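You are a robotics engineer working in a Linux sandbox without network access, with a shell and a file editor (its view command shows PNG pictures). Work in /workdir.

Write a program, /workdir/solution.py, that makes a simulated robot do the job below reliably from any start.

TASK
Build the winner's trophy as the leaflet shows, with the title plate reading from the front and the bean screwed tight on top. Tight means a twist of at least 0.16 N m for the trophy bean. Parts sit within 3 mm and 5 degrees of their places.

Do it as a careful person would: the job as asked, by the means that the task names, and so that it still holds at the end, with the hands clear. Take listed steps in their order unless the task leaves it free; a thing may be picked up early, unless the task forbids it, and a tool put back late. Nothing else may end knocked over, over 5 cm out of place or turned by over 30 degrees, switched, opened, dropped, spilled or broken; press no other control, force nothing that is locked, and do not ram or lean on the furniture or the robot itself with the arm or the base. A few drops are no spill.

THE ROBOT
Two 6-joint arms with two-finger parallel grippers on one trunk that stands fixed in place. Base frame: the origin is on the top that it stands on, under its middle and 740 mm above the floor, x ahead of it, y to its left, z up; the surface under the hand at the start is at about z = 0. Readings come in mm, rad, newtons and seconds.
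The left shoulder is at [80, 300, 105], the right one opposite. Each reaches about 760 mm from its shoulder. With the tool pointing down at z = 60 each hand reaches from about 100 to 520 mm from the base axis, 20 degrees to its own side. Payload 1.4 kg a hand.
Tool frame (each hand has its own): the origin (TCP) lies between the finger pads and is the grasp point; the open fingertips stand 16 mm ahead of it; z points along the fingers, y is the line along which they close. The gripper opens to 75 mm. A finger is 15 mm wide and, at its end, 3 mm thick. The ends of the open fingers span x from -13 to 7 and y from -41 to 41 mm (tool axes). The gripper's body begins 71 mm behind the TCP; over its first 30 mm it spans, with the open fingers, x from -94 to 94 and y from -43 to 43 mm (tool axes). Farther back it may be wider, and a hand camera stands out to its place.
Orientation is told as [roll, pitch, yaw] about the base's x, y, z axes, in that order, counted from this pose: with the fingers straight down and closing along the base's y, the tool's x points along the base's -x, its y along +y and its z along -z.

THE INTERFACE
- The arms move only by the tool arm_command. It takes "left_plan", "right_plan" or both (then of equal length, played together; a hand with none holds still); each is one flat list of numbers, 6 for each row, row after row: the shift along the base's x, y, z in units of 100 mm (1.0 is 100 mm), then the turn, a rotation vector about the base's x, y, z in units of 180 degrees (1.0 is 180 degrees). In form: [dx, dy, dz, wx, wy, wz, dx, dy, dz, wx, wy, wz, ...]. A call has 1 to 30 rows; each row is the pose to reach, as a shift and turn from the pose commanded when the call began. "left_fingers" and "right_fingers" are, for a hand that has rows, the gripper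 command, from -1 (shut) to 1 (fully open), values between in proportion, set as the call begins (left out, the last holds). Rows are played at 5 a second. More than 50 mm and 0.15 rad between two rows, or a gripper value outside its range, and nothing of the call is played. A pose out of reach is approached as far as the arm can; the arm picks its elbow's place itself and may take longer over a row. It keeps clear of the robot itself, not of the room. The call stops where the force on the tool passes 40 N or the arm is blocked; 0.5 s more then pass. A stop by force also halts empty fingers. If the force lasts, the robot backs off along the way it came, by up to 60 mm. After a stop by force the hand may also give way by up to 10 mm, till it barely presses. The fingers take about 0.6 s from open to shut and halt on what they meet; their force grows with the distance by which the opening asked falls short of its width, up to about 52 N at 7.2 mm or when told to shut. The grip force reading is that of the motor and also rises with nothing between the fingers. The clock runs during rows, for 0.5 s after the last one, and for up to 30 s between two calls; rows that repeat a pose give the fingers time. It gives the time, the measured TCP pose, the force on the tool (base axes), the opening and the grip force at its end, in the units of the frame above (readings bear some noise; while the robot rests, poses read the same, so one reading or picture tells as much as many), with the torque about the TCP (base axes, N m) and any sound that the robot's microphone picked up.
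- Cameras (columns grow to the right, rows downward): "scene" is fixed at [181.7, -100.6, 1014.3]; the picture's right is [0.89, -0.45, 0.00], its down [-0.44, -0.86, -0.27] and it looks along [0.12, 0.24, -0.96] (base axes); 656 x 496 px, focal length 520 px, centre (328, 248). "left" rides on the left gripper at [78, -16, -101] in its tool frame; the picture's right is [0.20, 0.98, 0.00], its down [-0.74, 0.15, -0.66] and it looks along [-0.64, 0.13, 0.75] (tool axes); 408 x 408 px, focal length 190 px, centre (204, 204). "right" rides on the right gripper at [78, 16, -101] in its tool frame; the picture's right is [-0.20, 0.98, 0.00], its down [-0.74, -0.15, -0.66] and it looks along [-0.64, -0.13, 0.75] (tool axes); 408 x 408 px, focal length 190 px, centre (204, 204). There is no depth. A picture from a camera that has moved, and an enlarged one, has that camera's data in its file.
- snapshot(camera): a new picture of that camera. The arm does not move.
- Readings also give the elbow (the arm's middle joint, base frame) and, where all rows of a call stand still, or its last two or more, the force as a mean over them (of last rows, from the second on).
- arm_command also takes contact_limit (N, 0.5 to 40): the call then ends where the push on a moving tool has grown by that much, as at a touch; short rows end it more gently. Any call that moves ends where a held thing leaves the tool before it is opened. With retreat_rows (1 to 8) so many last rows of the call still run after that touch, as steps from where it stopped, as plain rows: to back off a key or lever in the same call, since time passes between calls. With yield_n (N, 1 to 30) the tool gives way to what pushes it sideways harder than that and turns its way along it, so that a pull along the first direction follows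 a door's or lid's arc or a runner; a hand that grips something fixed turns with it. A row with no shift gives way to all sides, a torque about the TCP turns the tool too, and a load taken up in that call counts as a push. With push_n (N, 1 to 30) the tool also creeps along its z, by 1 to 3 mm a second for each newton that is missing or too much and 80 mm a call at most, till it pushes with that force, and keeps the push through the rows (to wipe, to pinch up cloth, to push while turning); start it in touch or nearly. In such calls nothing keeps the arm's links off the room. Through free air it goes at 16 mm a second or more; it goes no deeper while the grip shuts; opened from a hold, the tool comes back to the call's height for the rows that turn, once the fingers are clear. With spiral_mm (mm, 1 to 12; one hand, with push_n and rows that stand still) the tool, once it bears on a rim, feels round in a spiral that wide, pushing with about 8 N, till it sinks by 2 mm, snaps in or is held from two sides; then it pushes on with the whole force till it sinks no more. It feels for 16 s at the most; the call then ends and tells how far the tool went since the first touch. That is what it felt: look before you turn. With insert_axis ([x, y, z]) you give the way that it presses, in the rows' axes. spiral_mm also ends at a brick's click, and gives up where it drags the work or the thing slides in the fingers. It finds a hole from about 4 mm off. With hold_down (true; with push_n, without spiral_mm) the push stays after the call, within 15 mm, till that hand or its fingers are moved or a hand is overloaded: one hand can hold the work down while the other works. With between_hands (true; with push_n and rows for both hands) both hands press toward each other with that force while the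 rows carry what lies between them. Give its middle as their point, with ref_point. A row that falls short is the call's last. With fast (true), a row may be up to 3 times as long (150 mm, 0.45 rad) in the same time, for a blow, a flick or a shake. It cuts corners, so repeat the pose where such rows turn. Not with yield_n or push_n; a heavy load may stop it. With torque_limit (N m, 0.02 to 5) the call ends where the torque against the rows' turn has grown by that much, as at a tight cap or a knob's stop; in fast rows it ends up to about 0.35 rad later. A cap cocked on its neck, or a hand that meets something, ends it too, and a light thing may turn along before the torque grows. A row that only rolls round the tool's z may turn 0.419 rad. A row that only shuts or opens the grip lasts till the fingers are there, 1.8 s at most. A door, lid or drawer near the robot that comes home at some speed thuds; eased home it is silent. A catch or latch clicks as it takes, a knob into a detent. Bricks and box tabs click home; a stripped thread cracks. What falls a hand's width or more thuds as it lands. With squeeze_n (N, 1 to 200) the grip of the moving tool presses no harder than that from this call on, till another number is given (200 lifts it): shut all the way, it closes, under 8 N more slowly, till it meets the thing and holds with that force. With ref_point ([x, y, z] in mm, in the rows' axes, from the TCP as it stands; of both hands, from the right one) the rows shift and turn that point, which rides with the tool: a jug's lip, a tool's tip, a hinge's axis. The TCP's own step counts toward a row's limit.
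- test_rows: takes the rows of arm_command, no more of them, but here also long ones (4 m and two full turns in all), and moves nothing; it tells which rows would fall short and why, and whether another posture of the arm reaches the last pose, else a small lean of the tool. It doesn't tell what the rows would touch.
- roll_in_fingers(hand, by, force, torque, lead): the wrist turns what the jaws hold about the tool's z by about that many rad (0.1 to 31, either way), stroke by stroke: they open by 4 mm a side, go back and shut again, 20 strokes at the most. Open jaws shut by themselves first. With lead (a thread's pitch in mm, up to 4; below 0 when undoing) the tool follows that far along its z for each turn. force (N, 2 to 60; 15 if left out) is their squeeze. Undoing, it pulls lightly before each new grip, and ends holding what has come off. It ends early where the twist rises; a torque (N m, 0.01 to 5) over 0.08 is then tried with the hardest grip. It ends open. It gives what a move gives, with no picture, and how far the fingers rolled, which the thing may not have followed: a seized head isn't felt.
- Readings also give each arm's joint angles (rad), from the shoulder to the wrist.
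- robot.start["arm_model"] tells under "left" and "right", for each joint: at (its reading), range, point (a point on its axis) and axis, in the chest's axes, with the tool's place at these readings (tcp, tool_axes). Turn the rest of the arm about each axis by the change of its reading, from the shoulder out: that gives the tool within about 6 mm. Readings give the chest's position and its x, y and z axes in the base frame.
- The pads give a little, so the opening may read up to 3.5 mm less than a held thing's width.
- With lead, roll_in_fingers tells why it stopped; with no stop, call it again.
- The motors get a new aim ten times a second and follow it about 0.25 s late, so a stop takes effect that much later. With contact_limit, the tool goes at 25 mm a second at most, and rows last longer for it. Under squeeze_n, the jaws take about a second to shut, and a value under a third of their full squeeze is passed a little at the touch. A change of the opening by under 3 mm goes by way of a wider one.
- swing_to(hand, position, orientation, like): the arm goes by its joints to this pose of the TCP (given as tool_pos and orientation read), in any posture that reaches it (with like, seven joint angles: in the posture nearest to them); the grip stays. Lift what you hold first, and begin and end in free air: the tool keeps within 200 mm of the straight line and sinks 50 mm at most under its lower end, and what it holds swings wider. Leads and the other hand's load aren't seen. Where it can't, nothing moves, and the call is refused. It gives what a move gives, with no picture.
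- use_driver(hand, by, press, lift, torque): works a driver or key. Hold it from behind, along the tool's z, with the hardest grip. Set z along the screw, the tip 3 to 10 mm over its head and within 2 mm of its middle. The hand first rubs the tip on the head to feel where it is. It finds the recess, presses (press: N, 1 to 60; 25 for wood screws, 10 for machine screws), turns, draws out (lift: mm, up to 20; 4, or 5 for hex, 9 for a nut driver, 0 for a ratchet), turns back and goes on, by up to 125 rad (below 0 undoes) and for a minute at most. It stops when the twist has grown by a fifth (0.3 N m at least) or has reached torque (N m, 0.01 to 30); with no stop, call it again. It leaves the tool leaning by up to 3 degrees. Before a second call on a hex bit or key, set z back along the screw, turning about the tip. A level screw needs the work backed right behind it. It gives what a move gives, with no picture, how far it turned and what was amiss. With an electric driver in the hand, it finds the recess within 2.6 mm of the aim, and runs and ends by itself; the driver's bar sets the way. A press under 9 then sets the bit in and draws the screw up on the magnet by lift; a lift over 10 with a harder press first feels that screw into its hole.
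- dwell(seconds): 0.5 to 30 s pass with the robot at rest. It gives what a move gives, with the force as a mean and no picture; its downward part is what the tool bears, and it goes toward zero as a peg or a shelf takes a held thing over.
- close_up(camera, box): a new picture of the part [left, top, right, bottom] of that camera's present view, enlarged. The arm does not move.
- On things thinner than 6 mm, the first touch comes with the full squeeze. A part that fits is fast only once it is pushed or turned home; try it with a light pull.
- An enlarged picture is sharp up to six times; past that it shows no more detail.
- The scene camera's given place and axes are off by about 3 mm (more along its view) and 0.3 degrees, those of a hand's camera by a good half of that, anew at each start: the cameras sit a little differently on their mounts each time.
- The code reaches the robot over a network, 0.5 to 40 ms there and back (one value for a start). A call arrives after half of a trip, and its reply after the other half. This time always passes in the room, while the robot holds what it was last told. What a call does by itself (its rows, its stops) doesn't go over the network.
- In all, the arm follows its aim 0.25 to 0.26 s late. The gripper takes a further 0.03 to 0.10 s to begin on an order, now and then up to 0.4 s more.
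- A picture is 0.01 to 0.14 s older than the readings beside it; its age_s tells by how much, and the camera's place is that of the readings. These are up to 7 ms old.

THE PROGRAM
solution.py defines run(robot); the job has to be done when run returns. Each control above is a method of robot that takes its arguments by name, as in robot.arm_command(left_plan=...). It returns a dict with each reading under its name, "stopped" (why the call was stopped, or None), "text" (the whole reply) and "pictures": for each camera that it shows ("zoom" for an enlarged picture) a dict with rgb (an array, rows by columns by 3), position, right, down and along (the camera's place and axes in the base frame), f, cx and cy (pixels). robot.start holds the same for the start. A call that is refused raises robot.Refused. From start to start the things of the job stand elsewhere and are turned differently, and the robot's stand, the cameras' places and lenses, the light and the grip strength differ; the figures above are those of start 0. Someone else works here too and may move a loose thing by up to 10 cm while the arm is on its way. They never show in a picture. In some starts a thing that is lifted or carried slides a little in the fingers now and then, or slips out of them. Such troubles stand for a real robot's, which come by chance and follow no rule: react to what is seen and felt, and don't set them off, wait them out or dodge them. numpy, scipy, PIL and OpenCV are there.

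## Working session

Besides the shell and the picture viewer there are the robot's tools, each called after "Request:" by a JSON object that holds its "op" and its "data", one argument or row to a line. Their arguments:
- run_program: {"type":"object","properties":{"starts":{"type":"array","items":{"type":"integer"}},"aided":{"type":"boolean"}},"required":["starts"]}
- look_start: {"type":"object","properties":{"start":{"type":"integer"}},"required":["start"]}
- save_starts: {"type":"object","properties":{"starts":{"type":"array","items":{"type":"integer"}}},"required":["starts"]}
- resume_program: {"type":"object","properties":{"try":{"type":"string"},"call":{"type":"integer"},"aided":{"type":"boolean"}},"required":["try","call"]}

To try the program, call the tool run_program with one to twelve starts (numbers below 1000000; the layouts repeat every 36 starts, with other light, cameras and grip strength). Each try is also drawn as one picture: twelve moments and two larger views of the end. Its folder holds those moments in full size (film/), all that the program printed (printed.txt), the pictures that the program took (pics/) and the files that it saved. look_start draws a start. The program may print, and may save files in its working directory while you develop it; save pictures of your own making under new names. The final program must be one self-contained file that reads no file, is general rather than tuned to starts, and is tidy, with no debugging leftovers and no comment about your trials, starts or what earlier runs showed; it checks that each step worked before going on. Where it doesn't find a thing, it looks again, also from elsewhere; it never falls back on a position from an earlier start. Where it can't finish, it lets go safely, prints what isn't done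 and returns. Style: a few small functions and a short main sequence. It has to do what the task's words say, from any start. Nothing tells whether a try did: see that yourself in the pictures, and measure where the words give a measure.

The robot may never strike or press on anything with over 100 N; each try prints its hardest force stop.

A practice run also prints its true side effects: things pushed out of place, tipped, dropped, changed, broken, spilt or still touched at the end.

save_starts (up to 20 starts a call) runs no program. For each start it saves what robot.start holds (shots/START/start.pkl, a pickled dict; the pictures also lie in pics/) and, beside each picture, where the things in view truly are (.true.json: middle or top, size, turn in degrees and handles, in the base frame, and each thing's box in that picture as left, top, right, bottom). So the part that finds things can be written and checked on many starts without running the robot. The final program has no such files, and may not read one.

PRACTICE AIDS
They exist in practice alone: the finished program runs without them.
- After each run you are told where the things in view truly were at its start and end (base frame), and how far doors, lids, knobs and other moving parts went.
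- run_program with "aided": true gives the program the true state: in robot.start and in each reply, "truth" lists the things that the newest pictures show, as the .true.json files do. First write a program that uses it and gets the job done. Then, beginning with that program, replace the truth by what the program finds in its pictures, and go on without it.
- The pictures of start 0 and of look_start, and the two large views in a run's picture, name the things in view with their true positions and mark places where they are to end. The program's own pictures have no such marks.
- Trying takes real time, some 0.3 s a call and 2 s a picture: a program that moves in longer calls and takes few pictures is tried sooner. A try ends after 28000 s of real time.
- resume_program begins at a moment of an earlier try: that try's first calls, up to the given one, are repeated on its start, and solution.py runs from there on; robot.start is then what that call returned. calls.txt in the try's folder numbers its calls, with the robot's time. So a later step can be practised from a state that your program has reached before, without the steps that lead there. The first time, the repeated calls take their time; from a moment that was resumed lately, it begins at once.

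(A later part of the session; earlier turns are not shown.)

```bash
cd /workdir && cut -c1-170 tmp/f2.txt
```

```text
ok    108 139 s plate t90 z2 -> plate t90 e2 1s plate~ 0.98 0.81 0 s1.0|
ok    108 142 l plate t90 z2 -> plate t92 e3 1s plate~ 0.91 0.98 -0 s1.0|
ok    108 146 r plate t90 z2 -> plate t90 e5 1s plate~ 0.93 0.72 179 s1.0|
ok    108 191 s column t180 z17 -> column t0 e1 1s column 0.94 0.82 0 s1.0| bean 0.79 0.56 -65 s1.0| column~ 0.81 0.33 5 s1.0| column~ 0.82 0.23 114 s1.0|
-     108 194 r column t180 z17 -> None  0s 
-     108 198 l column t180 z17 -> None  1s cup 0.46 0.27 126 s1.0| column~ 0.45 0.25 107 s1.0| rest 0.47 0.15 47 s1.0|
ok    108 216 s collar t180 z6 -> collar t0 e2 0s collar 0.91 0.59 0 s1.0|
ok    108 220 r collar t180 z6 -> collar t0 e1 0s collar 0.88 0.77 0 s1.0|
ok    108 224 l collar t180 z6 -> collar t0 e1 0s collar 0.87 0.81 0 s1.0|
ok    108 242 s stem t180 z10 -> stem t0 e2 1s stem 0.90 0.91 0 s1.0| stem~ 0.85 0.37 107 s1.0| stem~ 0.80 0.37 31 s1.0|
ok    108 246 l stem t180 z10 -> stem t0 e2 0s stem 0.80 0.88 0 s1.0| stem~ 0.77 0.54 -66 s1.0|
ok    108 251 r stem t180 z10 -> stem t0 e2 1s stem 0.87 0.87 0 s1.0| stem~ 0.82 0.56 53 s1.0| stem~ 0.76 0.36 130 s1.0| stem~ 0.75 0.37 -4 s1.0|
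ok    108 347 s bean t92 z11 -> bean t90 e1 1s bean~ 0.96 0.76 7 s1.0|
ok    108 351 r bean t92 z11 -> bean t90 e2 1s bean~ 0.79 0.62 4 s1.0|
ok    108 356 l bean t92 z11 -> bean t90 e2 2s bean~ 0.82 0.85 6 s1.0| bean~ 0.70 0.40 -176 s1.0|
-     109 86 s plate t90 z2 -> None  0s 
ok    109 90 r plate t90 z2 -> plate t90 e2 1s plate~ 0.91 0.89 130 s1.0|
ok    109 95 l plate t90 z2 -> plate t90 e3 1s plate~ 0.94 0.75 129 s1.0|
-     109 143 s collar t180 z6 -> None  0s 
-     109 146 r collar t180 z6 -> None  0s collar 0.88 0.49 0 s1.0|
ok    109 150 r collar t180 z6 -> collar t0 e1 0s collar 0.88 0.54 0 s1.0|
-     109 168 s stem t90 z12 -> None  0s 
ok    109 171 r stem t90 z12 -> stem t90 e2 1s stem~ 0.98 0.85 106 s1.0| stem~ 0.91 0.51 11 s1.0| stem 0.84 0.43 0 s1.0|
-     109 176 l stem t90 z12 -> None  1s foot 0.65 0.74 0 s1.0| cup 0.68 0.42 84 s1.0|
-     109 275 s bean t91 z12 -> None  0s 
ok    109 279 r bean t91 z12 -> bean t90 e3 1s bean~ 0.94 0.74 80 s1.0|
ok    109 285 l bean t91 z12 -> bean t90 e3 1s bean~ 0.89 0.66 79 s1.0| bean~ 0.76 0.40 -102 s1.0|
-     110 74 s plate t89 z14 -> None  0s lid 0.57 0.41 0 s1.0|
WRONG 110 77 r plate t89 z14 -> plate t90 e14 1s plate~ 0.85 0.91 42 s1.0|
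-     110 81 l plate t89 z14 -> None  1s plate~ 0.68 0.54 35 s1.0| cup 0.67 0.24 143 s1.0|
-     110 108 s column t90 z58 -> None  1s plinth 0.97 0.85 -0 s0.5| column~^ 0.92 0.87 130 s1.0| column~ 0.87 0.00 132 s1.0|
ok    110 112 l column t90 z58 -> column t90 e4 1s column~^ 0.84 0.88 136 s1.0| plinth 0.94 0.30 -173 s0.6|
-     110 117 r column t90 z58 -> None  0s column~ 0.52 0.72 45 s1.0| column~ 0.49 0.29 133 s1.0| rest 0.40 0.00 38 s0.6|
ok    110 135 s collar t0 z6 -> collar t0 e5 0s collar 0.92 0.79 0 s1.0|
ok    110 139 l collar t0 z6 -> collar t0 e3 0s collar 0.89 0.78 0 s1.0|
-     110 144 r collar t0 z6 -> None  0s rest 0.54 0.00 17 s0.5|
-     110 163 s stem t0 z52 -> plinth  1s plinth 0.97 0.84 -1 s0.9|
-     110 167 l stem t0 z52 -> None  0s stem~ 0.42 0.00 10 s1.0| stem~ 0.42 0.00 98 s1.0|
ok    110 172 r stem t0 z52 -> stem t0 e3 1s stem^ 0.44 1.00 0 s1.0| stem~^ 0.42 0.63 45 s1.0| stem~^ 0.41 0.35 123 s1.0|
ok    110 258 s bean t91 z12 -> bean t90 e4 1s bean~ 0.88 0.76 -132 s1.0|
ok    110 261 r bean t91 z12 -> bean t90 e4 1s bean~ 0.89 0.61 -128 s1.0| bean~ 0.75 0.38 49 s1.0|
ok    110 265 l bean t91 z12 -> bean t90 e3 1s bean~ 0.91 0.56 -132 s1.0| bean~ 0.81 0.32 50 s1.0|
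ok    111 138 s column t180 z17 -> column t0 e2 1s column 0.94 0.85 0 s1.0| bean 0.80 0.64 45 s1.0| column~ 0.83 0.32 135 s1.0|
ok    111 141 r column t180 z17 -> column t0 e3 1s column 0.96 0.83 0 s1.0| column~ 0.89 0.46 162 s1.0|
ok    111 145 r column t180 z17 -> column t0 e3 1s column 0.96 0.84 0 s1.0| column~ 0.89 0.48 -18 s1.0|
ok    111 163 s collar t180 z6 -> collar t0 e3 0s collar 0.88 0.66 0 s1.0|
-     111 167 l collar t180 z6 -> None  0s collar 0.64 0.74 0 s1.0|
ok    111 172 l collar t180 z6 -> collar t0 e8 0s collar 0.65 0.76 0 s1.0|
ok    111 191 s stem t0 z10 -> stem t0 e3 1s stem 0.85 0.94 0 s1.0| stem~ 0.79 0.33 173 s1.0| stem~ 0.71 0.30 57 s1.0|
ok    111 194 l stem t0 z10 -> stem t0 e5 0s stem 0.85 0.95 0 s1.0| stem~ 0.81 0.33 156 s1.0|
ok    111 198 r stem t0 z10 -> stem t0 e3 1s stem 0.90 1.00 0 s1.0| stem~ 0.86 0.73 36 s1.0| stem~ 0.81 0.43 114 s1.0|
-     111 299 s bean t104 z13 -> rest  2s rest 0.79 0.83 147 s1.0|
-     111 303 l bean t104 z13 -> None  1s rest 0.74 0.56 147 s0.5|
-     111 307 r bean t104 z13 -> rest  2s rest 0.75 0.81 -33 s1.0|
ok    112 71 s plate t90 z2 -> plate t90 e4 1s plate~ 0.91 0.99 -30 s1.0|
ok    112 75 l plate t90 z2 -> plate t90 e3 1s plate~ 0.95 0.75 150 s1.0|
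ok    112 80 r plate t90 z2 -> plate t90 e4 1s plate~ 0.88 0.93 150 s1.0|
ok    112 108 s column t90 z16 -> column t90 e3 1s column~ 0.88 1.00 62 s1.0| column~ 0.77 0.41 130 s1.0| column 0.82 0.29 0 s1.0|
ok    112 112 l column t90 z16 -> column t90 e2 1s column~ 0.96 0.92 56 s1.0|
-     112 117 r column t90 z16 -> None  0s 
ok    112 153 s stem t180 z10 -> stem t0 e6 0s stem 0.81 0.90 0 s1.0| stem~ 0.76 0.26 177 s1.0|
ok    112 156 l stem t180 z10 -> stem t0 e3 1s stem 0.95 0.84 0 s1.0| stem~ 0.93 0.56 154 s1.0| stem~ 0.85 0.47 56 s1.0|
ok    112 160 r stem t180 z10 -> stem t0 e2 1s stem 0.93 0.84 0 s1.0| stem~ 0.90 0.65 31 s1.0| stem~ 0.83 0.47 114 s1.0|
ok    112 260 s bean t92 z11 -> bean t90 e7 1s bean~ 0.95 0.67 -90 s1.0|
ok    112 263 r bean t92 z11 -> bean t90 e7 2s bean~ 0.95 0.72 -90 s1.0|
ok    112 267 r bean t92 z11 -> bean t90 e7 2s bean~ 0.95 0.70 -90 s1.0|
ok    113 125 s column t90 z16 -> column t90 e7 1s column~ 0.83 1.00 132 s1.0| column~ 0.73 0.57 38 s1.0| column 0.77 0.40 0 s1.0| bean 0.69 0.37 -28 s1.0|
ok    113 128 l column t90 z16 -> column t90 e8 1s column~ 0.90 0.95 127 s1.0|
ok    113 132 l column t90 z16 -> column t90 e8 1s column~ 0.91 0.96 -53 s1.0|
ok    113 150 s collar t0 z6 -> collar t0 e6 0s collar 0.92 0.87 0 s1.0|
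ok    113 154 l collar t0 z6 -> collar t0 e7 0s collar 0.87 0.84 0 s1.0|
ok    113 158 r collar t0 z6 -> collar t0 e4 0s collar 0.89 0.77 0 s1.0|
-     113 176 s stem t0 z10 -> None  1s rest 0.84 0.83 15 s0.8|
-     113 180 l stem t0 z10 -> None  0s rest 0.80 0.40 16 s0.5|
-     113 185 r stem t0 z10 -> None  1s rest 0.74 0.54 15 s0.5|
-     114 209 s plate t108 z49 -> None  1s plinth 0.97 0.70 1 s1.5|
-     114 213 l plate t108 z49 -> None  1s plinth 0.86 0.75 -0 s0.8| plate~^ 0.78 0.48 1 s1.0| plinth 0.83 0.31 -71 s0.6|
-     114 218 r plate t108 z49 -> None  1s plinth 0.82 0.53 -0 s0.9| plinth 0.81 0.32 83 s0.5| plate~^ 0.71 0.34 -179 s1.0| rest 0.73 0.00 3 s1.0|
-     114 258 s column t0 z17 -> saucer  1s saucer 0.83 0.91 0 s1.0|
-     114 261 l column t0 z17 -> saucer  1s saucer 0.71 0.70 0 s1.0| cup 0.67 0.30 -175 s1.0|
-     114 266 r column t0 z17 -> None  1s saucer 0.74 0.75 0 s0.8| rest 0.71 0.32 53 s0.5| cup 0.77 0.20 130 s0.9|
-     114 285 s collar t0 z48 -> None  1s plinth 0.98 0.67 1 s1.5|
-     114 289 l collar t0 z48 -> None  0s rest 0.52 0.00 -0 s0.6|
-     114 294 r collar t0 z48 -> None  0s 
-     114 313 s stem t90 z54 -> None  1s plinth 0.98 0.67 2 s1.1| plinth 0.86 0.27 -83 s0.5|
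ok    114 317 l stem t90 z54 -> stem t90 e9 1s stem~^ 0.79 1.00 -22 s1.0| stem~^ 0.74 0.59 59 s1.0| stem^ 0.69 0.35 0 s1.0|
-     114 322 r stem t90 z54 -> None  1s stem~^ 0.42 0.93 144 s1.0| stem~ 0.51 0.00 146 s1.0| stem~ 0.49 0.00 57 s1.0| stem 0.46 0.00 0 s1.0| rest 0.43
ok    114 418 s bean t92 z11 -> bean t90 e7 1s bean~ 0.93 0.86 79 s1.0|
ok    114 421 l bean t92 z11 -> bean t90 e7 1s bean~ 0.94 0.86 79 s1.0|
ok    114 426 r bean t92 z11 -> bean t90 e9 1s bean~ 0.93 0.95 78 s1.0| bean~ 0.79 0.35 -101 s1.0|
ok    115 113 s column t90 z16 -> column t90 e3 1s column~ 0.92 0.83 98 s1.0| column 0.77 0.27 0 s1.0|
ok    115 116 r column t90 z16 -> column t90 e5 1s column~ 0.88 0.98 105 s1.0|
-     115 120 l column t90 z16 -> None  1s cup 0.79 0.84 -65 s0.6| saucer 0.64 0.15 0 s0.5|
ok    115 138 s collar t180 z6 -> collar t0 e1 0s collar 0.92 0.61 0 s1.0|
ok    115 142 r collar t180 z6 -> collar t0 e2 0s collar 0.90 0.78 0 s1.0|
ok    115 146 l collar t180 z6 -> collar t0 e2 0s collar 0.89 0.83 0 s1.0|
-     115 164 s stem t90 z54 -> None  1s plinth 0.96 0.90 0 s0.8| stem~ 0.83 1.00 94 s1.0| stem~^ 0.88 0.70 92 s1.0| plinth 0.88 0.17 86 s0.5|
-     115 168 r stem t90 z54 -> None  0s plinth 0.64 0.35 172 s0.9|
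ok    115 173 l stem t90 z54 -> stem t90 e3 1s stem~^ 0.80 0.95 100 s1.0| plinth 0.81 0.42 71 s0.5| plinth 0.77 0.45 -5 s0.6| stem^ 0.68 0.27 0 s1.0| stem~^ 
ok    115 272 s bean t92 z11 -> bean t90 e3 1s bean~ 0.90 0.75 -70 s1.0|
ok    115 276 l bean t92 z11 -> bean t90 e4 1s bean~ 0.87 0.78 -71 s1.0|
ok    115 281 r bean t92 z11 -> bean t90 e3 1s bean~ 0.89 0.68 -68 s1.0|
-     116 131 s column t180 z59 -> None  2s column 0.93 0.98 0 s1.0| column^ 0.91 0.93 0 s1.0| bean 0.83 0.93 -72 s1.0| plinth 0.94 0.75 -1 s0.8| column~ 
ok    116 135 l column t180 z59 -> column t0 e1 1s column^ 0.94 0.84 0 s0.9| plinth 0.87 0.81 -1 s0.8| column~^ 0.91 0.40 138 s1.0| column~^ 0.81 0.35 37 s0.9| p
-     116 140 r column t180 z59 -> None  1s plinth 0.84 0.32 9 s0.8| plinth 0.85 0.23 -60 s0.6|
ok    116 159 s collar t180 z6 -> collar t0 e2 0s collar 0.90 0.75 0 s1.0|
ok    116 163 l collar t180 z6 -> collar t0 e3 0s collar 0.90 0.62 0 s1.0|
ok    116 168 r collar t180 z6 -> collar t0 e4 0s collar 0.87 0.73 0 s1.0|
ok    116 186 s stem t90 z12 -> stem t91 e6 1s stem~ 0.94 0.92 131 s1.0| stem~ 0.84 0.47 38 s1.0| stem 0.81 0.45 0 s1.0|
ok    116 190 l stem t90 z12 -> stem t90 e1 0s stem~ 0.96 0.90 132 s1.0| stem~ 0.89 0.49 35 s1.0| stem 0.87 0.31 0 s1.0|
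ok    116 195 r stem t90 z12 -> stem t90 e3 0s stem~ 0.96 0.97 132 s1.0| stem~ 0.81 0.52 35 s1.0|
ok    116 293 s bean t91 z12 -> bean t90 e1 1s bean~ 0.94 0.75 -139 s1.0|
ok    116 296 r bean t91 z12 -> bean t90 e4 1s bean~ 0.92 0.59 -137 s1.0|
ok    116 301 l bean t91 z12 -> bean t90 e4 1s bean~ 0.91 0.54 -138 s1.0| bean~ 0.82 0.27 44 s1.0|
ok    117 167 s collar t0 z6 -> collar t0 e2 0s collar 0.94 0.83 0 s1.0|
ok    117 171 r collar t0 z6 -> collar t0 e2 0s collar 0.89 0.51 0 s1.0|
ok    117 175 l collar t0 z6 -> collar t0 e4 0s collar 0.86 0.56 0 s1.0|
-     117 193 s stem t90 z54 -> None  1s stem~ 0.83 1.00 4 s1.0| stem~^ 0.86 0.97 3 s1.0| stem~ 0.74 0.71 86 s1.0| stem~^ 0.76 0.46 79 s1.0| stem^ 0.75
ok    117 197 l stem t90 z54 -> stem t90 e3 1s stem~^ 0.90 1.00 1 s1.0| stem~^ 0.81 0.50 103 s1.0| stem^ 0.80 0.29 0 s1.0|
ok    117 202 r stem t90 z54 -> stem t90 e3 1s stem~^ 0.81 0.94 -176 s1.0| plinth 0.84 0.28 -152 s0.8| stem~^ 0.71 0.25 101 s1.0| stem^ 0.71 0.20 0 s1.0|
ok    117 299 s bean t92 z11 -> bean t90 e4 1s bean~ 0.94 0.80 -161 s1.0|
ok    117 302 r bean t92 z11 -> bean t90 e5 1s bean~ 0.95 0.75 -160 s1.0|
ok    117 306 l bean t92 z11 -> bean t90 e7 1s bean~ 0.96 0.79 -161 s1.0|
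-     118 76 s plate t87 z14 -> None  1s saucer 0.62 0.77 0 s1.0| rest 0.61 0.54 8 s1.0|
-     118 80 r plate t87 z14 -> None  1s saucer 0.80 0.59 0 s0.7|
-     118 84 l plate t87 z14 -> None  1s saucer 0.48 0.75 0 s1.0| rest 0.55 0.33 10 s1.0|
ok    118 128 s column t90 z16 -> column t90 e6 1s column~ 0.94 1.00 68 s1.0| column 0.80 0.24 0 s1.0|
ok    118 131 r column t90 z16 -> column t90 e9 0s column~ 0.96 1.00 70 s1.0|
ok    118 136 l column t90 z16 -> column t90 e6 0s column~ 0.87 0.94 69 s1.0| column~ 0.76 0.40 28 s1.0|
-     118 154 s collar t0 z48 -> plinth  1s plinth 0.98 0.92 0 s1.1|
-     118 158 l collar t0 z48 -> None  0s plinth 0.95 0.92 -0 s0.8|
-     118 163 r collar t0 z48 -> None  0s rest 0.42 0.00 46 s0.9|
-     118 181 s stem t0 z52 -> None  1s plinth 0.95 0.90 1 s0.8| stem 0.81 1.00 0 s1.0| stem^ 0.83 0.92 0 s1.0|
ok    118 185 r stem t0 z52 -> stem t0 e6 1s stem^ 0.93 1.00 0 s1.0| stem~^ 0.90 0.56 35 s1.0| stem~^ 0.81 0.43 113 s1.0|
ok    118 190 l stem t0 z52 -> stem t0 e6 1s stem^ 0.88 0.96 0 s1.0| stem~^ 0.81 0.48 57 s1.0| stem~^ 0.84 0.41 133 s1.0|
ok    118 266 s bean t0 z29 -> bean t0 e5 0s bean 0.95 0.82 -171 s1.0|
ok    118 270 r bean t0 z29 -> bean t0 e4 1s bean 0.95 0.72 20 s1.0| bean~ 0.80 0.39 111 s1.0|
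ok    118 275 l bean t0 z29 -> bean t0 e7 1s bean 0.92 0.78 -178 s1.0|
90 138
```

```bash
cd /workdir; ls; wc -l src/*; diff -r src_bak3 src | head -300
```

```text
dev
pics
runs
shots
solution.py
src
src_bak1
src_bak2
src_bak3
start0
tmp
  121 src/a_geometry.py
   47 src/b_shapes.py
   94 src/c_arms.py
  142 src/d_world.py
  202 src/e_outlines.py
  234 src/f_recognising.py
  214 src/g_motion.py
  138 src/h_views.py
  189 src/i_plans.py
  286 src/j_steps.py
  191 src/k_job.py
 1858 total
diff -r src_bak3/b_shapes.py src/b_shapes.py
36a37,47
> 
> def toppled(name, turn, middle=0.0, spin=0.0):
>     """A part turned over on level ground, with the point of its axis at the middle height over the origin."""
>     frame = pose(turn=turn * Y) @ pose(-middle * Z, spin * Z)
>     return raised(frame, -min(carry(frame, solid.points)[:, 2].min() for solid in SOLIDS[name]))
> 
> 
> # How a part may come to lie after a fall. The column, the collar and the stem look alike from both ends.
> LIES = dict({name: toppled(name, pi) for name in ("foot", "saucer", "cup", "lid")}, column=toppled("column", pi / 2, 17),
>             stem=toppled("stem", pi / 2, 10), bean=toppled("bean", pi / 2, 33, pi / 2), plate=toppled("plate", pi / 2, 18))
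> 
diff -r src_bak3/d_world.py src/d_world.py
25c25
<         self.found, self.hunches, self.grasps = set(), {}, []
---
>         self.found, self.lost, self.lying, self.hunches, self.grasps = set(), set(), set(), {}, []
diff -r src_bak3/f_recognising.py src/f_recognising.py
6c6
<              cup=(1.4, -0.6, -0.7), lid=(0.42, -0.05, 0.5), bean=(1.1, -0.15, -0.9))
---
>              cup=(1.4, -0.6, -0.7), lid=(0.42, -0.05, 0.5), bean=(1.1, -0.15, -0.9), plate=(1.1, -0.6, 0))
49,50c49,50
<     def match(self, patch, name, yaw):
<         """Slides and turns a thing on the table till its picture covers the patch best: the overlap and the place."""
---
>     def match(self, patch, name, stance, turning):
>         """Slides and turns a thing till its picture covers the patch best: the overlap and the place."""
59c59
<             return pose((x, y, 0), (yaw + turn / body.radius) * Z)
---
>             return pose((x, y, 0), turn / body.radius * Z) @ stance
74,75c74,75
<         middle = view.ground(np.argwhere(patch).mean(0)[None, ::-1] + low, min(body.middle[2], 40))[0]
<         first = np.r_[middle[:2], [0] * (name in FIRST_YAWS)]
---
>         height = 40 if name == "leaflet" else carry(stance, body.middle)[2]
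>         first = np.r_[view.ground(np.argwhere(patch).mean(0)[None, ::-1] + low, height)[0, :2], [0] * turning]
85c85,86
<         tint = np.median(self.tints[patch], axis=0)
---
>         world, tint = self.view.world, np.median(self.tints[patch], axis=0)
>         spot = self.view.ground(np.argwhere(patch).mean(0)[None, ::-1], PLINTH_TOP + 10)[0]
89,90c90,91
<             for yaw in FIRST_YAWS.get(name, [0]) if oddness < 2 and not self.view.world.parent(name) else []:
<                 overlap, place = self.match(patch, name, yaw)
---
>             for stance, turning in stances(world, name, spot) if oddness < 2 and not world.parent(name) else []:
>                 overlap, place = self.match(patch, name, stance, turning)
99a101,115
> def stances(world, name, spot):
>     """The poses in which a thing is looked for, but for its place, each with whether its yaw shows.
> 
>     A part that was lost may have fallen over, and may lie on the plinth.
>     """
>     standing = [(pose(turn=yaw * Z), name in FIRST_YAWS) for yaw in FIRST_YAWS.get(name, [0]) if name != "plate"]
>     if name not in world.lost:
>         return standing
>     yaws = dict(cup=8, bean=8, column=4, stem=4, plate=4).get(name, int(name in LIES))
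>     lying = [(pose(turn=count * pi / 4 * Z) @ LIES[name], yaws > 1) for count in range(yaws)]
>     aside = (np.abs(carry(inv(world.frame("plinth")), spot)[:2]) > (70, 63)).any()
>     return [(raised(frame, height), turning) for frame, turning in standing + lying
>             for height in (0, PLINTH_TOP)[:2 - aside]]
> 
> 
107a124,135
> def level(place, shift, turn):
>     """Ways in which a thing may be off, given along the base's axes."""
>     return adjoint(pose(turn=-turn_of(place))) * spread(shift, turn)
> 
> 
> def book_loose(world, name, place):
>     world.found.add(name)
>     world.lost.discard(name)
>     world.lying = world.lying | {name} if place[2, 2] < 0.7 else world.lying - {name}
>     world.put(name, None, place, level(place, (4, 4, 0.1), (0.1, 0.1, 3)))
> 
> 
114,116c142,143
<     world.found.add(name)
<     world.put(name, None, place, spread((4, 4, 0.1), (0.1, 0.1, 3)))
<     world.loosen(name, spread((40, 40, 8), (3, 3, 4)) if name == "leaflet" else spread((40, 40, 0), (0, 0, 4)))
---
>     book_loose(world, name, place)
>     world.loosen(name, spread((40, 40, 8), (3, 3, 4)) if name == "leaflet" else level(place, (40, 40, 0), (0, 0, 4)))
138c165
<     view.world.loosen(guess.name, spread((0, 0, 6), (1, 1, 0)))
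---
>     view.world.loosen(guess.name, level(guess.place, (0, 0, 6), (1, 1, 0)))
144c171,174
<     return guess.name == other.name and (guess.name != "plinth" or (guess.place.T @ other.place)[0, 0] > 0.8)
---
>     turn = inv(guess.place) @ other.place
>     lean = abs(turn[2, 2]) if guess.name in ("column", "stem", "plate") else turn[2, 2]
>     return (guess.name == other.name and lean > 0.8 and abs(guess.place - other.place)[2, 3] < 1
>             and (guess.name != "plinth" or turn[0, 0] > 0.8))
171c201
<     note('tried',' '.join('%s %.2f %.2f %.0f s%.1f|'%(g.name,g.score,t-g.score,yaw_of(g.place)*57.3,g.in_sight) for t,g in tried))
---
>     note('tried',' '.join('%s%s %.2f %.2f %.0f s%.1f|'%(g.name,'~'*int(g.place[2,2]<.7)+'^'*int(carry(g.place,SOLIDS[g.name][0].points)[:,2].min()>35),g.score,t-g.score,yaw_of(g.place)*57.3,g.in_sight) for t,g in tried))
197a228
>     world.lying.discard(name)
199a231,232
>     if name in HEIGHT:
>         world.lost.add(name)
diff -r src_bak3/h_views.py src/h_views.py
51c51,52
<         if any(old[patch].mean() > 0.5 and (name or patch.sum() > 0.6 * old.sum()) for old, name in looked_at):
---
>         if any(old[patch].mean() > 0.5 and (name and not rig.world.lost or patch.sum() > 0.6 * old.sum())
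>                for old, name in looked_at):
127c128
<     search(rig, TINTS)
---
>     search(rig, ["plinth", "leaflet", "rest", *ORDER, "bean"])
```

```bash
cd /workdir; cat src/a_geometry.py src/b_shapes.py src/c_arms.py src/d_world.py
```

```text
"""Builds the winner's trophy: the plate into its slot, seven parts onto the rod, the bean on top.

One Kalman filter holds the places of all things together with the errors of the arms and
cameras. Outlines fitted to the pictures feed it, and every move is aimed through it.
Units are mm and rad, poses are 4 x 4 matrices.
"""
import collections
import contextlib
import copy
import itertools
import re
from math import acos, asin, atan2, hypot, pi, radians

import cv2
import numpy as np
from numpy.linalg import inv, norm
from scipy.ndimage import gaussian_filter1d
from scipy.optimize import minimize
from scipy.spatial import ConvexHull
from scipy.spatial.transform import Rotation

# ---------------------------------------------------------------- geometry

X, Y, Z = np.eye(3)


def pose(shift=(0, 0, 0), turn=(0, 0, 0)):
    result = np.eye(4)
    result[:3, :3] = cv2.Rodrigues(np.array(turn, float))[0]
    result[:3, 3] = shift
    return result


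def turn_of(frame):
    return Rotation.from_matrix(frame[:3, :3]).as_rotvec()


def yaw_of(frame):
    return atan2(frame[1, 0], frame[0, 0])


def wrap(angle):
    return (angle + pi) % (2 * pi) - pi


def carry(frame, points):
    return np.asarray(points) @ frame[:3, :3].T + frame[:3, 3]


def raised(frame, height):
    return pose(height * Z) @ frame


def adjoint(frame):
    """Maps a small shift and turn in this frame to the same motion in the base frame."""
    axes, (x, y, z) = frame[:3, :3], frame[:3, 3]
    result = np.kron(np.eye(2), axes)
    result[:3, 3:] = np.array([[0, -z, y], [z, 0, -x], [-y, x, 0]]) @ axes
    return result


def between(start, end, step=30.0, angle=0.1):
    """Poses along the straight way from start (left out) to end."""
    shift, turn = end[:3, 3] - start[:3, 3], turn_of(inv(start) @ end)
    count = int(max(norm(shift) / step, norm(turn) / angle)) + 1
    return [pose(shift * t) @ start @ pose(turn=turn * t) for t in np.arange(1, count + 1) / count]


class Solid:
    """A convex body: its corners, its faces and a ball around it."""

    def __init__(self, points):
        hull = ConvexHull(points)
        self.points = points[hull.vertices]
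        self.faces = np.unique(hull.equations.round(5), axis=0)
        self.middle = (points.min(0) + points.max(0)) / 2
        self.radius = norm(points - self.middle, axis=1).max()

    def heights(self, points):
        return points @ self.faces[:, :3].T + self.faces[:, 3]

    def blocks(self, eye, points, margin):
        """Which of the sight lines from the eye to the points pass through this body."""
        near, far = self.heights(eye) - margin, self.heights(points) - margin
        share = near / (near - far + 1e-9)
        enter = np.where(near > 0, np.where(far < 0, share, 2), 0).max(1)
        return enter < np.where((near <= 0) & (far > 0), share, 1).min(1)


def ring(radius, z, x=0.0, flat=1.0, count=48):
    angle = np.arange(count) * 2 * pi / count
    return np.c_[x + radius * np.cos(angle), flat * radius * np.sin(angle), np.full(count, z)]


def lathe(*profile, **options):
    return Solid(np.vstack([ring(radius, z, **options) for radius, z in profile]))


def corners(xs, ys, zs):
    return np.array(list(itertools.product(xs, ys, zs)), float)


def block(*spans):
    return Solid(corners(*spans))


def clearance(movers, fixed, enough=40.0):
    """A lower bound of the distance between two lists of (solid, frame), told up to `enough`."""
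    if not movers or not fixed:
        return enough
    balls = [np.array([[*carry(f, s.middle), s.radius] for s, f in group]) for group in (movers, fixed)]
    apart = norm(balls[0][:, None, :3] - balls[1][:, :3], axis=2) - balls[0][:, 3:] - balls[1][:, 3]
    for i, j in np.argwhere(apart < enough):
        (a, frame_a), (b, frame_b) = movers[i], fixed[j]
        relative = inv(frame_a) @ frame_b
        gap = b.heights(carry(inv(relative), a.points)).min(0).max()
        if gap < enough:
            enough = min(enough, max(gap, a.heights(carry(relative, b.points)).min(0).max()))
    return enough


# ---------------------------------------------------------------- the things

ROD_X, ROD_TOP, PLINTH_TOP, SLOT_X = 12.0, 211.5, 42.0, -50.0
ORDER = ["foot", "column", "collar", "stem", "saucer", "cup", "lid"]
HEIGHT = dict(foot=18, column=34, collar=12, stem=20, saucer=20, cup=38, lid=17, bean=58, plate=36)
BEAN = [(15.4 * np.cos(t), 34.4 + 23.6 * np.sin(t)) for t in np.linspace(-1.2, 1.5, 12)]
LOOP = np.array([(x, 0, 15.3) for x in range(28, 38, 2)]  # the middle line of the cup's handle
                + [(38 + 7 * np.sin(t), 0, 23.3 - 8 * np.cos(t)) for t in np.linspace(0, pi, 14)]
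                + [(x, 0, 31.3) for x in range(36, 28, -2)])
HANDLE = [(38 + (7 + 2.8 * np.sin(b)) * np.sin(a), 2.8 * np.cos(b), 23.3 - (8 + 2.8 * np.sin(b)) * np.cos(a))
          for a in np.linspace(0, pi, 9) for b in np.linspace(0, pi, 5)]
SOLIDS = dict(
    plinth=[Solid(np.vstack([corners((-x, x), (-y, y), zs) for x, y, zs in
                             ((65, 57, (3, 41)), (64, 58, (3, 41)), (64, 57, (2, PLINTH_TOP)))])),
            block((SLOT_X - 6, SLOT_X + 6), (-50, 50), (PLINTH_TOP, 51)),
            lathe((3.8, PLINTH_TOP), (3.8, 209.8), (2.9, ROD_TOP), x=ROD_X)],
    foot=[lathe((27.2, 0), (28, 0.6), (28, 9.7), (19.3, 14)), lathe((19.3, 14), (17, 18))],
    column=[lathe((14.5, 0), (16.5, 8.5), (17, 17), (16.5, 25.5), (14.5, 34))],
    collar=[lathe((18.5, 0), (21, 2), (21, 10), (18.5, 12))],
    stem=[lathe((12.4, 0), (13, 0.6), (13, 19.4), (12.4, 20))],
    saucer=[lathe((19, 0), (42, 9), (42, 12.2)), lathe((14, 12.2), (14, 19), (13.2, 20))],
    cup=[lathe((15.8, 0), (27, 13.2), (29.3, 37.3), (28.6, 38)), Solid(np.vstack([HANDLE, corners((27,), (-2.3, 2.3), (12.8, 33.8))]))],
    lid=[lathe((28, 0), (29, 1), (29, 4), (12, 7.2)), lathe((12, 7.2), (12, 15.7), (11, 17))],
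    bean=[lathe((12, 0), (12, 3), (8.3, 13.2)), lathe(*BEAN, flat=0.77, count=32)],
    plate=[block((-1.5, 1.5), (-45, 45), (0, 36))],
    rest=[block((-22, 22), (-52, 52), (0, 8)), block((-5.7, 5.7), (-51, 51), (8, 17))],
    leaflet=[Solid(np.vstack([corners((-96, -93), (-210, 210), (0,)), corners((57,), (-210, 210), (265,))]))],
    stand=[lathe((52, 0), (52, 40), count=16), Solid(np.vstack([ring(36, 40, count=8), ring(30, 750, -300, count=8)])),
           block((26, 97), (200, 400), (-9, 2)), block((26, 97), (-400, -200), (-9, 2))])
RIMS = dict(plinth=[corners((SLOT_X - 6, SLOT_X + 6), (-50, 50), (51,)), ring(2.9, ROD_TOP, ROD_X)],
            plate=[corners((-1.5, 1.5), ys, zs) for ys, zs in (((-45, 45), (36,)), ((45,), (0, 36)), ((-45,), (0, 36)))],
            rest=[corners((-22, 22), (-52, 52), (8,)), corners((-5.7, 5.7), (-51, 51), (17,))],
            foot=[ring(4.9, 18), ring(17, 18)],
            column=[ring(14.5, 34), ring(4.7, 34)], collar=[ring(21, 10), ring(5, 12)], stem=[ring(4.7, 20)],
            saucer=[ring(5, 20)], cup=[ring(28.6, 38), ring(26.8, 38)], lid=[ring(4.7, 17), ring(29, 4)])


def toppled(name, turn, middle=0.0, spin=0.0):
    """A part turned over on level ground, with the point of its axis at the middle height over the origin."""
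    frame = pose(turn=turn * Y) @ pose(-middle * Z, spin * Z)
    return raised(frame, -min(carry(frame, solid.points)[:, 2].min() for solid in SOLIDS[name]))


# How a part may come to lie after a fall. The column, the collar and the stem look alike from both ends.
LIES = dict({name: toppled(name, pi) for name in ("foot", "saucer", "cup", "lid")}, column=toppled("column", pi / 2, 17),
            stem=toppled("stem", pi / 2, 10), bean=toppled("bean", pi / 2, 33, pi / 2), plate=toppled("plate", pi / 2, 18))

# ---------------------------------------------------------------- the arms

SIDE = dict(left=1, right=-1)
OTHER = dict(left="right", right="left")
DOWN = pose(turn=pi * Y)
AXES = (Z, Y, Y, Y, Z, X)
STEPS = [pose(), pose(20 * X), pose(264 * Z, -pi / 2 * Y), pose((245, 0, 60)), pose(74 * X), pose()]
FLANGE = pose(turn=pi / 2 * Y) @ pose((44, 0, 166.3))
LOW = np.array([-2.58, -1.536, 0.29, -1.536, -1.45, -2.06])
HIGH = np.array([2.58, 2.06, 3.054, 1.536, 1.45, 2.06])
FRICTION = np.array([3.3, 10, 7.5, 8, 8.5, 4.5]) / 1000  # how far a motor trails its command
BACKLASH = np.array([3.2, 0.9, 0.3, 0.5, 1.4, 1.2]) / 1000  # how far a link trails its motor
# Spreads of an arm's errors: joint zeros, sag, place of its base, of its tool, and a passing remainder.
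ARM_SPREAD = np.r_[[0.01] * 3, [0.035] * 3, [0.008] * 3, [6] * 3, 0.005, 0.012, 0.005, [1.5] * 3, [0.005] * 3,
                   [0.8] * 3, [0.003] * 3]
LINKS = [[lathe((48, -105), (48, 45), count=12)], [block((-38, 38), (-45, 45), (-35, 300))],
         [Solid(np.vstack([corners((-35, 60), (-45, 45), (-35, 95)), corners((280,), (-38, 38), (25, 95))]))],
         [block((-30, 108), (-36, 36), (-34, 85))], [], []]
PALM = [block((-96, 6), (-43, 43), (-97, -70)), lathe((34, -215), (34, -97), x=-44, count=12),
        block((-94, -70), (-15, 15), (-125, -95))]
TIP = [(16, -4.5, 4.5, 1.6), (15.2, -6, 6.3, 2.7), (-12, -28.7, 7, 6.9)]
ROOT = [(-12, -28.7, 7, 6.9), (-55, -60, 7, 25), (-70, -60, 7, 25)]
SPUR = [(-42, -50, 7, 8), (-56, -96, 7, 14), (-70, -96, 7, 14)]
CORNER = np.array([7.0, 0, 16.0])  # the lowest point of a tilted finger


def finger_piece(sections, side, pad=0.0):
    """From sections of (z, least x, greatest x, thickness)."""
    return Solid(np.vstack([corners(xs, (side * pad, side * (pad + thick)), (z,)) for z, *xs, thick in sections]))


FINGERS = {side: [finger_piece(piece, side) for piece in (TIP, ROOT, SPUR)] for side in (1, -1)}
SOLIDS["fingertips"] = [finger_piece(TIP, side, 37.6) for side in (1, -1)]
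LENSES = {hand: [block((68, 100), (-17 * side - 16, -17 * side + 16), (-124, -96)),
                 block((-15, 80), (-24, 24), (-128, -113))] for hand, side in SIDE.items()}


def chain(hand, joints, base=np.eye(4)):
    """The frames of the six links and of the tool."""
    frames = [pose((60, 300 * SIDE[hand], 105)) @ base]
    for step, axis, angle in zip(STEPS, AXES, joints):
        frames.append(frames[-1] @ step @ pose(turn=axis * angle))
    return frames[1:] + [frames[-1] @ FLANGE]


def joints_for(hand, tool):
    """The joint angles at which the readings give this tool pose, or None."""
    wrist = tool @ inv(FLANGE)
    x, y, z = wrist[:3, 3] - (60, 300 * SIDE[hand], 105)
    swing = atan2(y, x)
    axes = pose(turn=-swing * Z) @ wrist
    pitch = atan2(-axes[2, 0], axes[0, 0])
    out, up = hypot(x, y) - 20 - 74 * np.cos(pitch), z + 74 * np.sin(pitch)
    span, forearm = hypot(out, up), hypot(245, 60)
    if not 15 < span < 264 + forearm - 3:
        return None
    shoulder = atan2(out, up) - acos((264 ** 2 + span ** 2 - forearm ** 2) / (528 * span))
    elbow = pi - acos((264 ** 2 + forearm ** 2 - span ** 2) / (528 * forearm)) + atan2(60, 245)
    return np.array([swing, shoulder, elbow, pitch - shoulder - elbow + pi / 2,
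                     asin(np.clip(axes[1, 0], -1, 1)), atan2(-axes[1, 2], axes[1, 1])])


def true_chain(hand, joints, errors):
    """The chain with the arm's errors, and the load on the three joints that sag."""
    frames = chain(hand, joints)
    reach = [frame[:2, 3] @ frames[0][:2, 0] for frame in frames]
    load = [np.dot([0, 0, 1.4, 0.7, 0.7, 0.4, 0.3], np.subtract(reach, reach[1])) / 800,
            np.dot([0, 0, 0, 0.7, 0.7, 0.4, 0.3], np.subtract(reach, reach[2])) / 500,
            np.dot([0, 0, 0, 0, 0.5, 0.1, 0.3], np.subtract(reach, reach[3])) / 100]
    frames = chain(hand, joints + errors[:6] + np.r_[0, (0.006 + errors[6:9]) * load, 0, 0],
                   pose(errors[9:12], errors[12:15]))
    frames[6] = frames[6] @ pose(*(errors[15:21] + errors[21:]).reshape(2, 3))
    return frames, load


def wrist_out(frames):
    """How far the wrist is in front of the arm's first axis, over which it cannot be steered."""
    return (frames[5] - frames[0])[:2, 3] @ frames[0][:2, 0]


def hand_bodies(hand, tool, opening):
    fingers = [(piece, tool @ pose(side * opening / 2 * Y)) for side in FINGERS for piece in FINGERS[side]]
    return fingers + [(solid, tool) for solid in PALM + LENSES[hand]]


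def link_bodies(frames):
    return [(solid, frame) for solids, frame in zip(LINKS, frames) for solid in solids]


def pointing(heading, tilt):
    """The tool closing level, with its fingers tilted from straight down toward the heading."""
    return pose(turn=heading * Z) @ pose(turn=-tilt * Y) @ DOWN


# ---------------------------------------------------------------- what is known of the world

def spread(shift, turn):
    """Six standard deviations from mm and degrees, each one number or three."""
    return np.r_[np.ones(3) * shift, np.radians(np.ones(3) * turn)]


def tool_reading(reply, hand):
    frame = pose(reply[hand + "_tool_pos"], Rotation.from_euler("xyz", reply[hand + "_orientation"]).as_rotvec())
    return frame @ DOWN


def camera_reading(picture):
    frame = pose(picture["position"])
    frame[:3, :3] = Rotation.from_matrix(np.c_[picture["right"], picture["down"], picture["along"]]).as_matrix()
    return frame


class World:
    """A tree of frames (hands, cameras, things) whose errors one Kalman filter estimates."""

    def __init__(self, start):
        self.state, self.cov = np.zeros(0), np.zeros((0, 0))
        self.slots, self.tree, self.give = {}, {}, {}
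        self.found, self.lost, self.lying, self.hunches, self.grasps = set(), set(), set(), {}, []
        self.motors, self.joints, self.opening = {}, {}, {}
        for hand in SIDE:
            self.renew(hand, ARM_SPREAD)
            mount = inv(tool_reading(start, hand)) @ camera_reading(start["pictures"][hand])
            self.put(hand + " camera", hand, mount, spread((1.1, 1.1, 1.8), 0.2))
        self.put("scene camera", None, camera_reading(start["pictures"]["scene"]), spread((3, 3, 8), 0.3))
        self.put("stand", None, pose(), spread(0, 0))
        self.read(start)

    def renew(self, name, deviations):
        """Forgets the estimate of a node's error."""
        if name not in self.slots:
            self.slots[name] = len(self.state) + np.arange(len(deviations))
            self.state, self.cov = np.pad(self.state, (0, len(deviations))), np.pad(self.cov, (0, len(deviations)))
        slots = self.slots[name]
        self.state[slots] = self.cov[slots] = self.cov[:, slots] = 0
        self.loosen(name, deviations)

    def loosen(self, name, deviations):
        """Adds doubt: one deviation for each error, or a matrix whose columns are ways to be off."""
        ways = np.diag(deviations) if deviations.ndim == 1 else deviations
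        self.cov[np.ix_(self.slots[name], self.slots[name])] += ways @ ways.T

    def put(self, name, parent, place, deviations):
        self.tree[name], self.give[name] = (parent, place), deviations
        self.renew(name, deviations)

    def follow(self, hand, motors):
        """Moves the links after the motors, through the backlash; the passing error fades on the way."""
        before = self.joints.get(hand, motors)
        self.motors[hand], self.joints[hand] = motors, np.clip(before, motors - BACKLASH, motors + BACKLASH)
        moved = norm(self.joints[hand] - before)
        slots, keep = self.slots[hand][21:], np.exp(-moved / 0.6 - min(0.05, 5 * moved))
        self.state[slots] *= keep
        self.cov[slots] *= keep
        self.cov[:, slots] *= keep
        self.cov[slots, slots] += (1 - keep ** 2) * ARM_SPREAD[21:] ** 2

    def read(self, reply):
        for hand, side in SIDE.items():
            swing, shoulder, _, elbow, pitch, sway, roll = reply[hand + "_joint angles"]
            self.follow(hand, np.array([-side * swing, shoulder, elbow, pitch, side * (sway - pi / 2), -side * roll]))
            self.opening[hand] = reply[hand + "_opening"]

    def links(self, hand, joints=None):
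        return true_chain(hand, self.joints[hand] if joints is None else joints, self.state[self.slots[hand]])[0]

    def frame(self, name):
        if name is None:
            return np.eye(4)
        if name in SIDE:
            return self.links(name)[6]
        parent, place = self.tree[name]
        return self.frame(parent) @ place @ pose(*self.state[self.slots[name]].reshape(2, 3))

    def jacobian(self, name):
        """How the frame moves with each error, as a motion in the base frame."""
        result = np.zeros((6, len(self.state)))
        if name in SIDE:
            frames, load = true_chain(name, self.joints[name], self.state[self.slots[name]])
            hinges = np.array([adjoint(frame)[:, 3:] @ axis for frame, axis in zip(frames, AXES)]).T
            base, tool = adjoint(pose(frames[0][:3, 3])), adjoint(frames[6])
            result[:, self.slots[name]] = np.hstack([hinges, hinges[:, 1:4] * load, base, tool, tool])
        elif name is not None:
            result = self.jacobian(self.parent(name))
            result[:, self.slots[name]] = adjoint(self.frame(name))
        return result

    def doubt(self, name, other, point):
        """The covariance of a point of one frame as seen from another."""
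        motion = adjoint(pose(-point))[:3] @ (self.jacobian(name) - self.jacobian(other))
        return motion @ self.cov @ motion.T

    def gain(self, motion, info, trust=1.0):
        cross = self.cov @ motion.T / trust
        return cross @ inv(np.eye(len(info)) + info @ motion @ cross)

    def learn(self, name, camera, motion, info, pull):
        """The Kalman update. A surprise is put down to the thing having shifted or to the arm's play."""
        hand = self.parent(camera)
        for share in 0.15 * 1.5 ** np.arange(8):
            if pull @ motion @ (self.gain(motion, info, 0.01) - self.gain(motion, info)) @ pull < 13:
                break
            self.loosen(name, share * self.give[name])
            if hand:
                self.loosen(hand, 2 * share * ARM_SPREAD * (np.arange(len(ARM_SPREAD)) >= 21))
        gain = self.gain(motion, info)
        self.state = self.state + gain @ pull
        cov = self.cov - gain @ info @ motion @ self.cov
        self.cov = (cov + cov.T) / 2

    def solve(self, hand, tool, margin=0.03):
        """The joint readings that truly bring the tool to this pose, or None."""
        aim = tool
        for _ in range(4):
            joints = joints_for(hand, aim)
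            if joints is None:
                return None
            aim = tool @ inv(self.links(hand, joints)[6]) @ aim
        low = LOW + margin * np.array([1, 1, 8, 1, 1, 1])  # a nearly straight elbow has no reach to spare
        return joints if (joints > low).all() and (joints < HIGH - margin).all() else None

    def parent(self, name):
        return self.tree[name][0] if name in self.tree else None

    def things(self, parent=...):
        return [name for name in SOLIDS if name in self.tree and parent in (..., self.parent(name))]

    def bodies(self, names):
        return [(solid, frame) for name in names for frame in [self.frame(name)] for solid in SOLIDS[name]]

    def arm_bodies(self, hand, joints=None):
        frames = self.links(hand, joints)
        return hand_bodies(hand, frames[6], self.opening[hand]) + link_bodies(frames)
```

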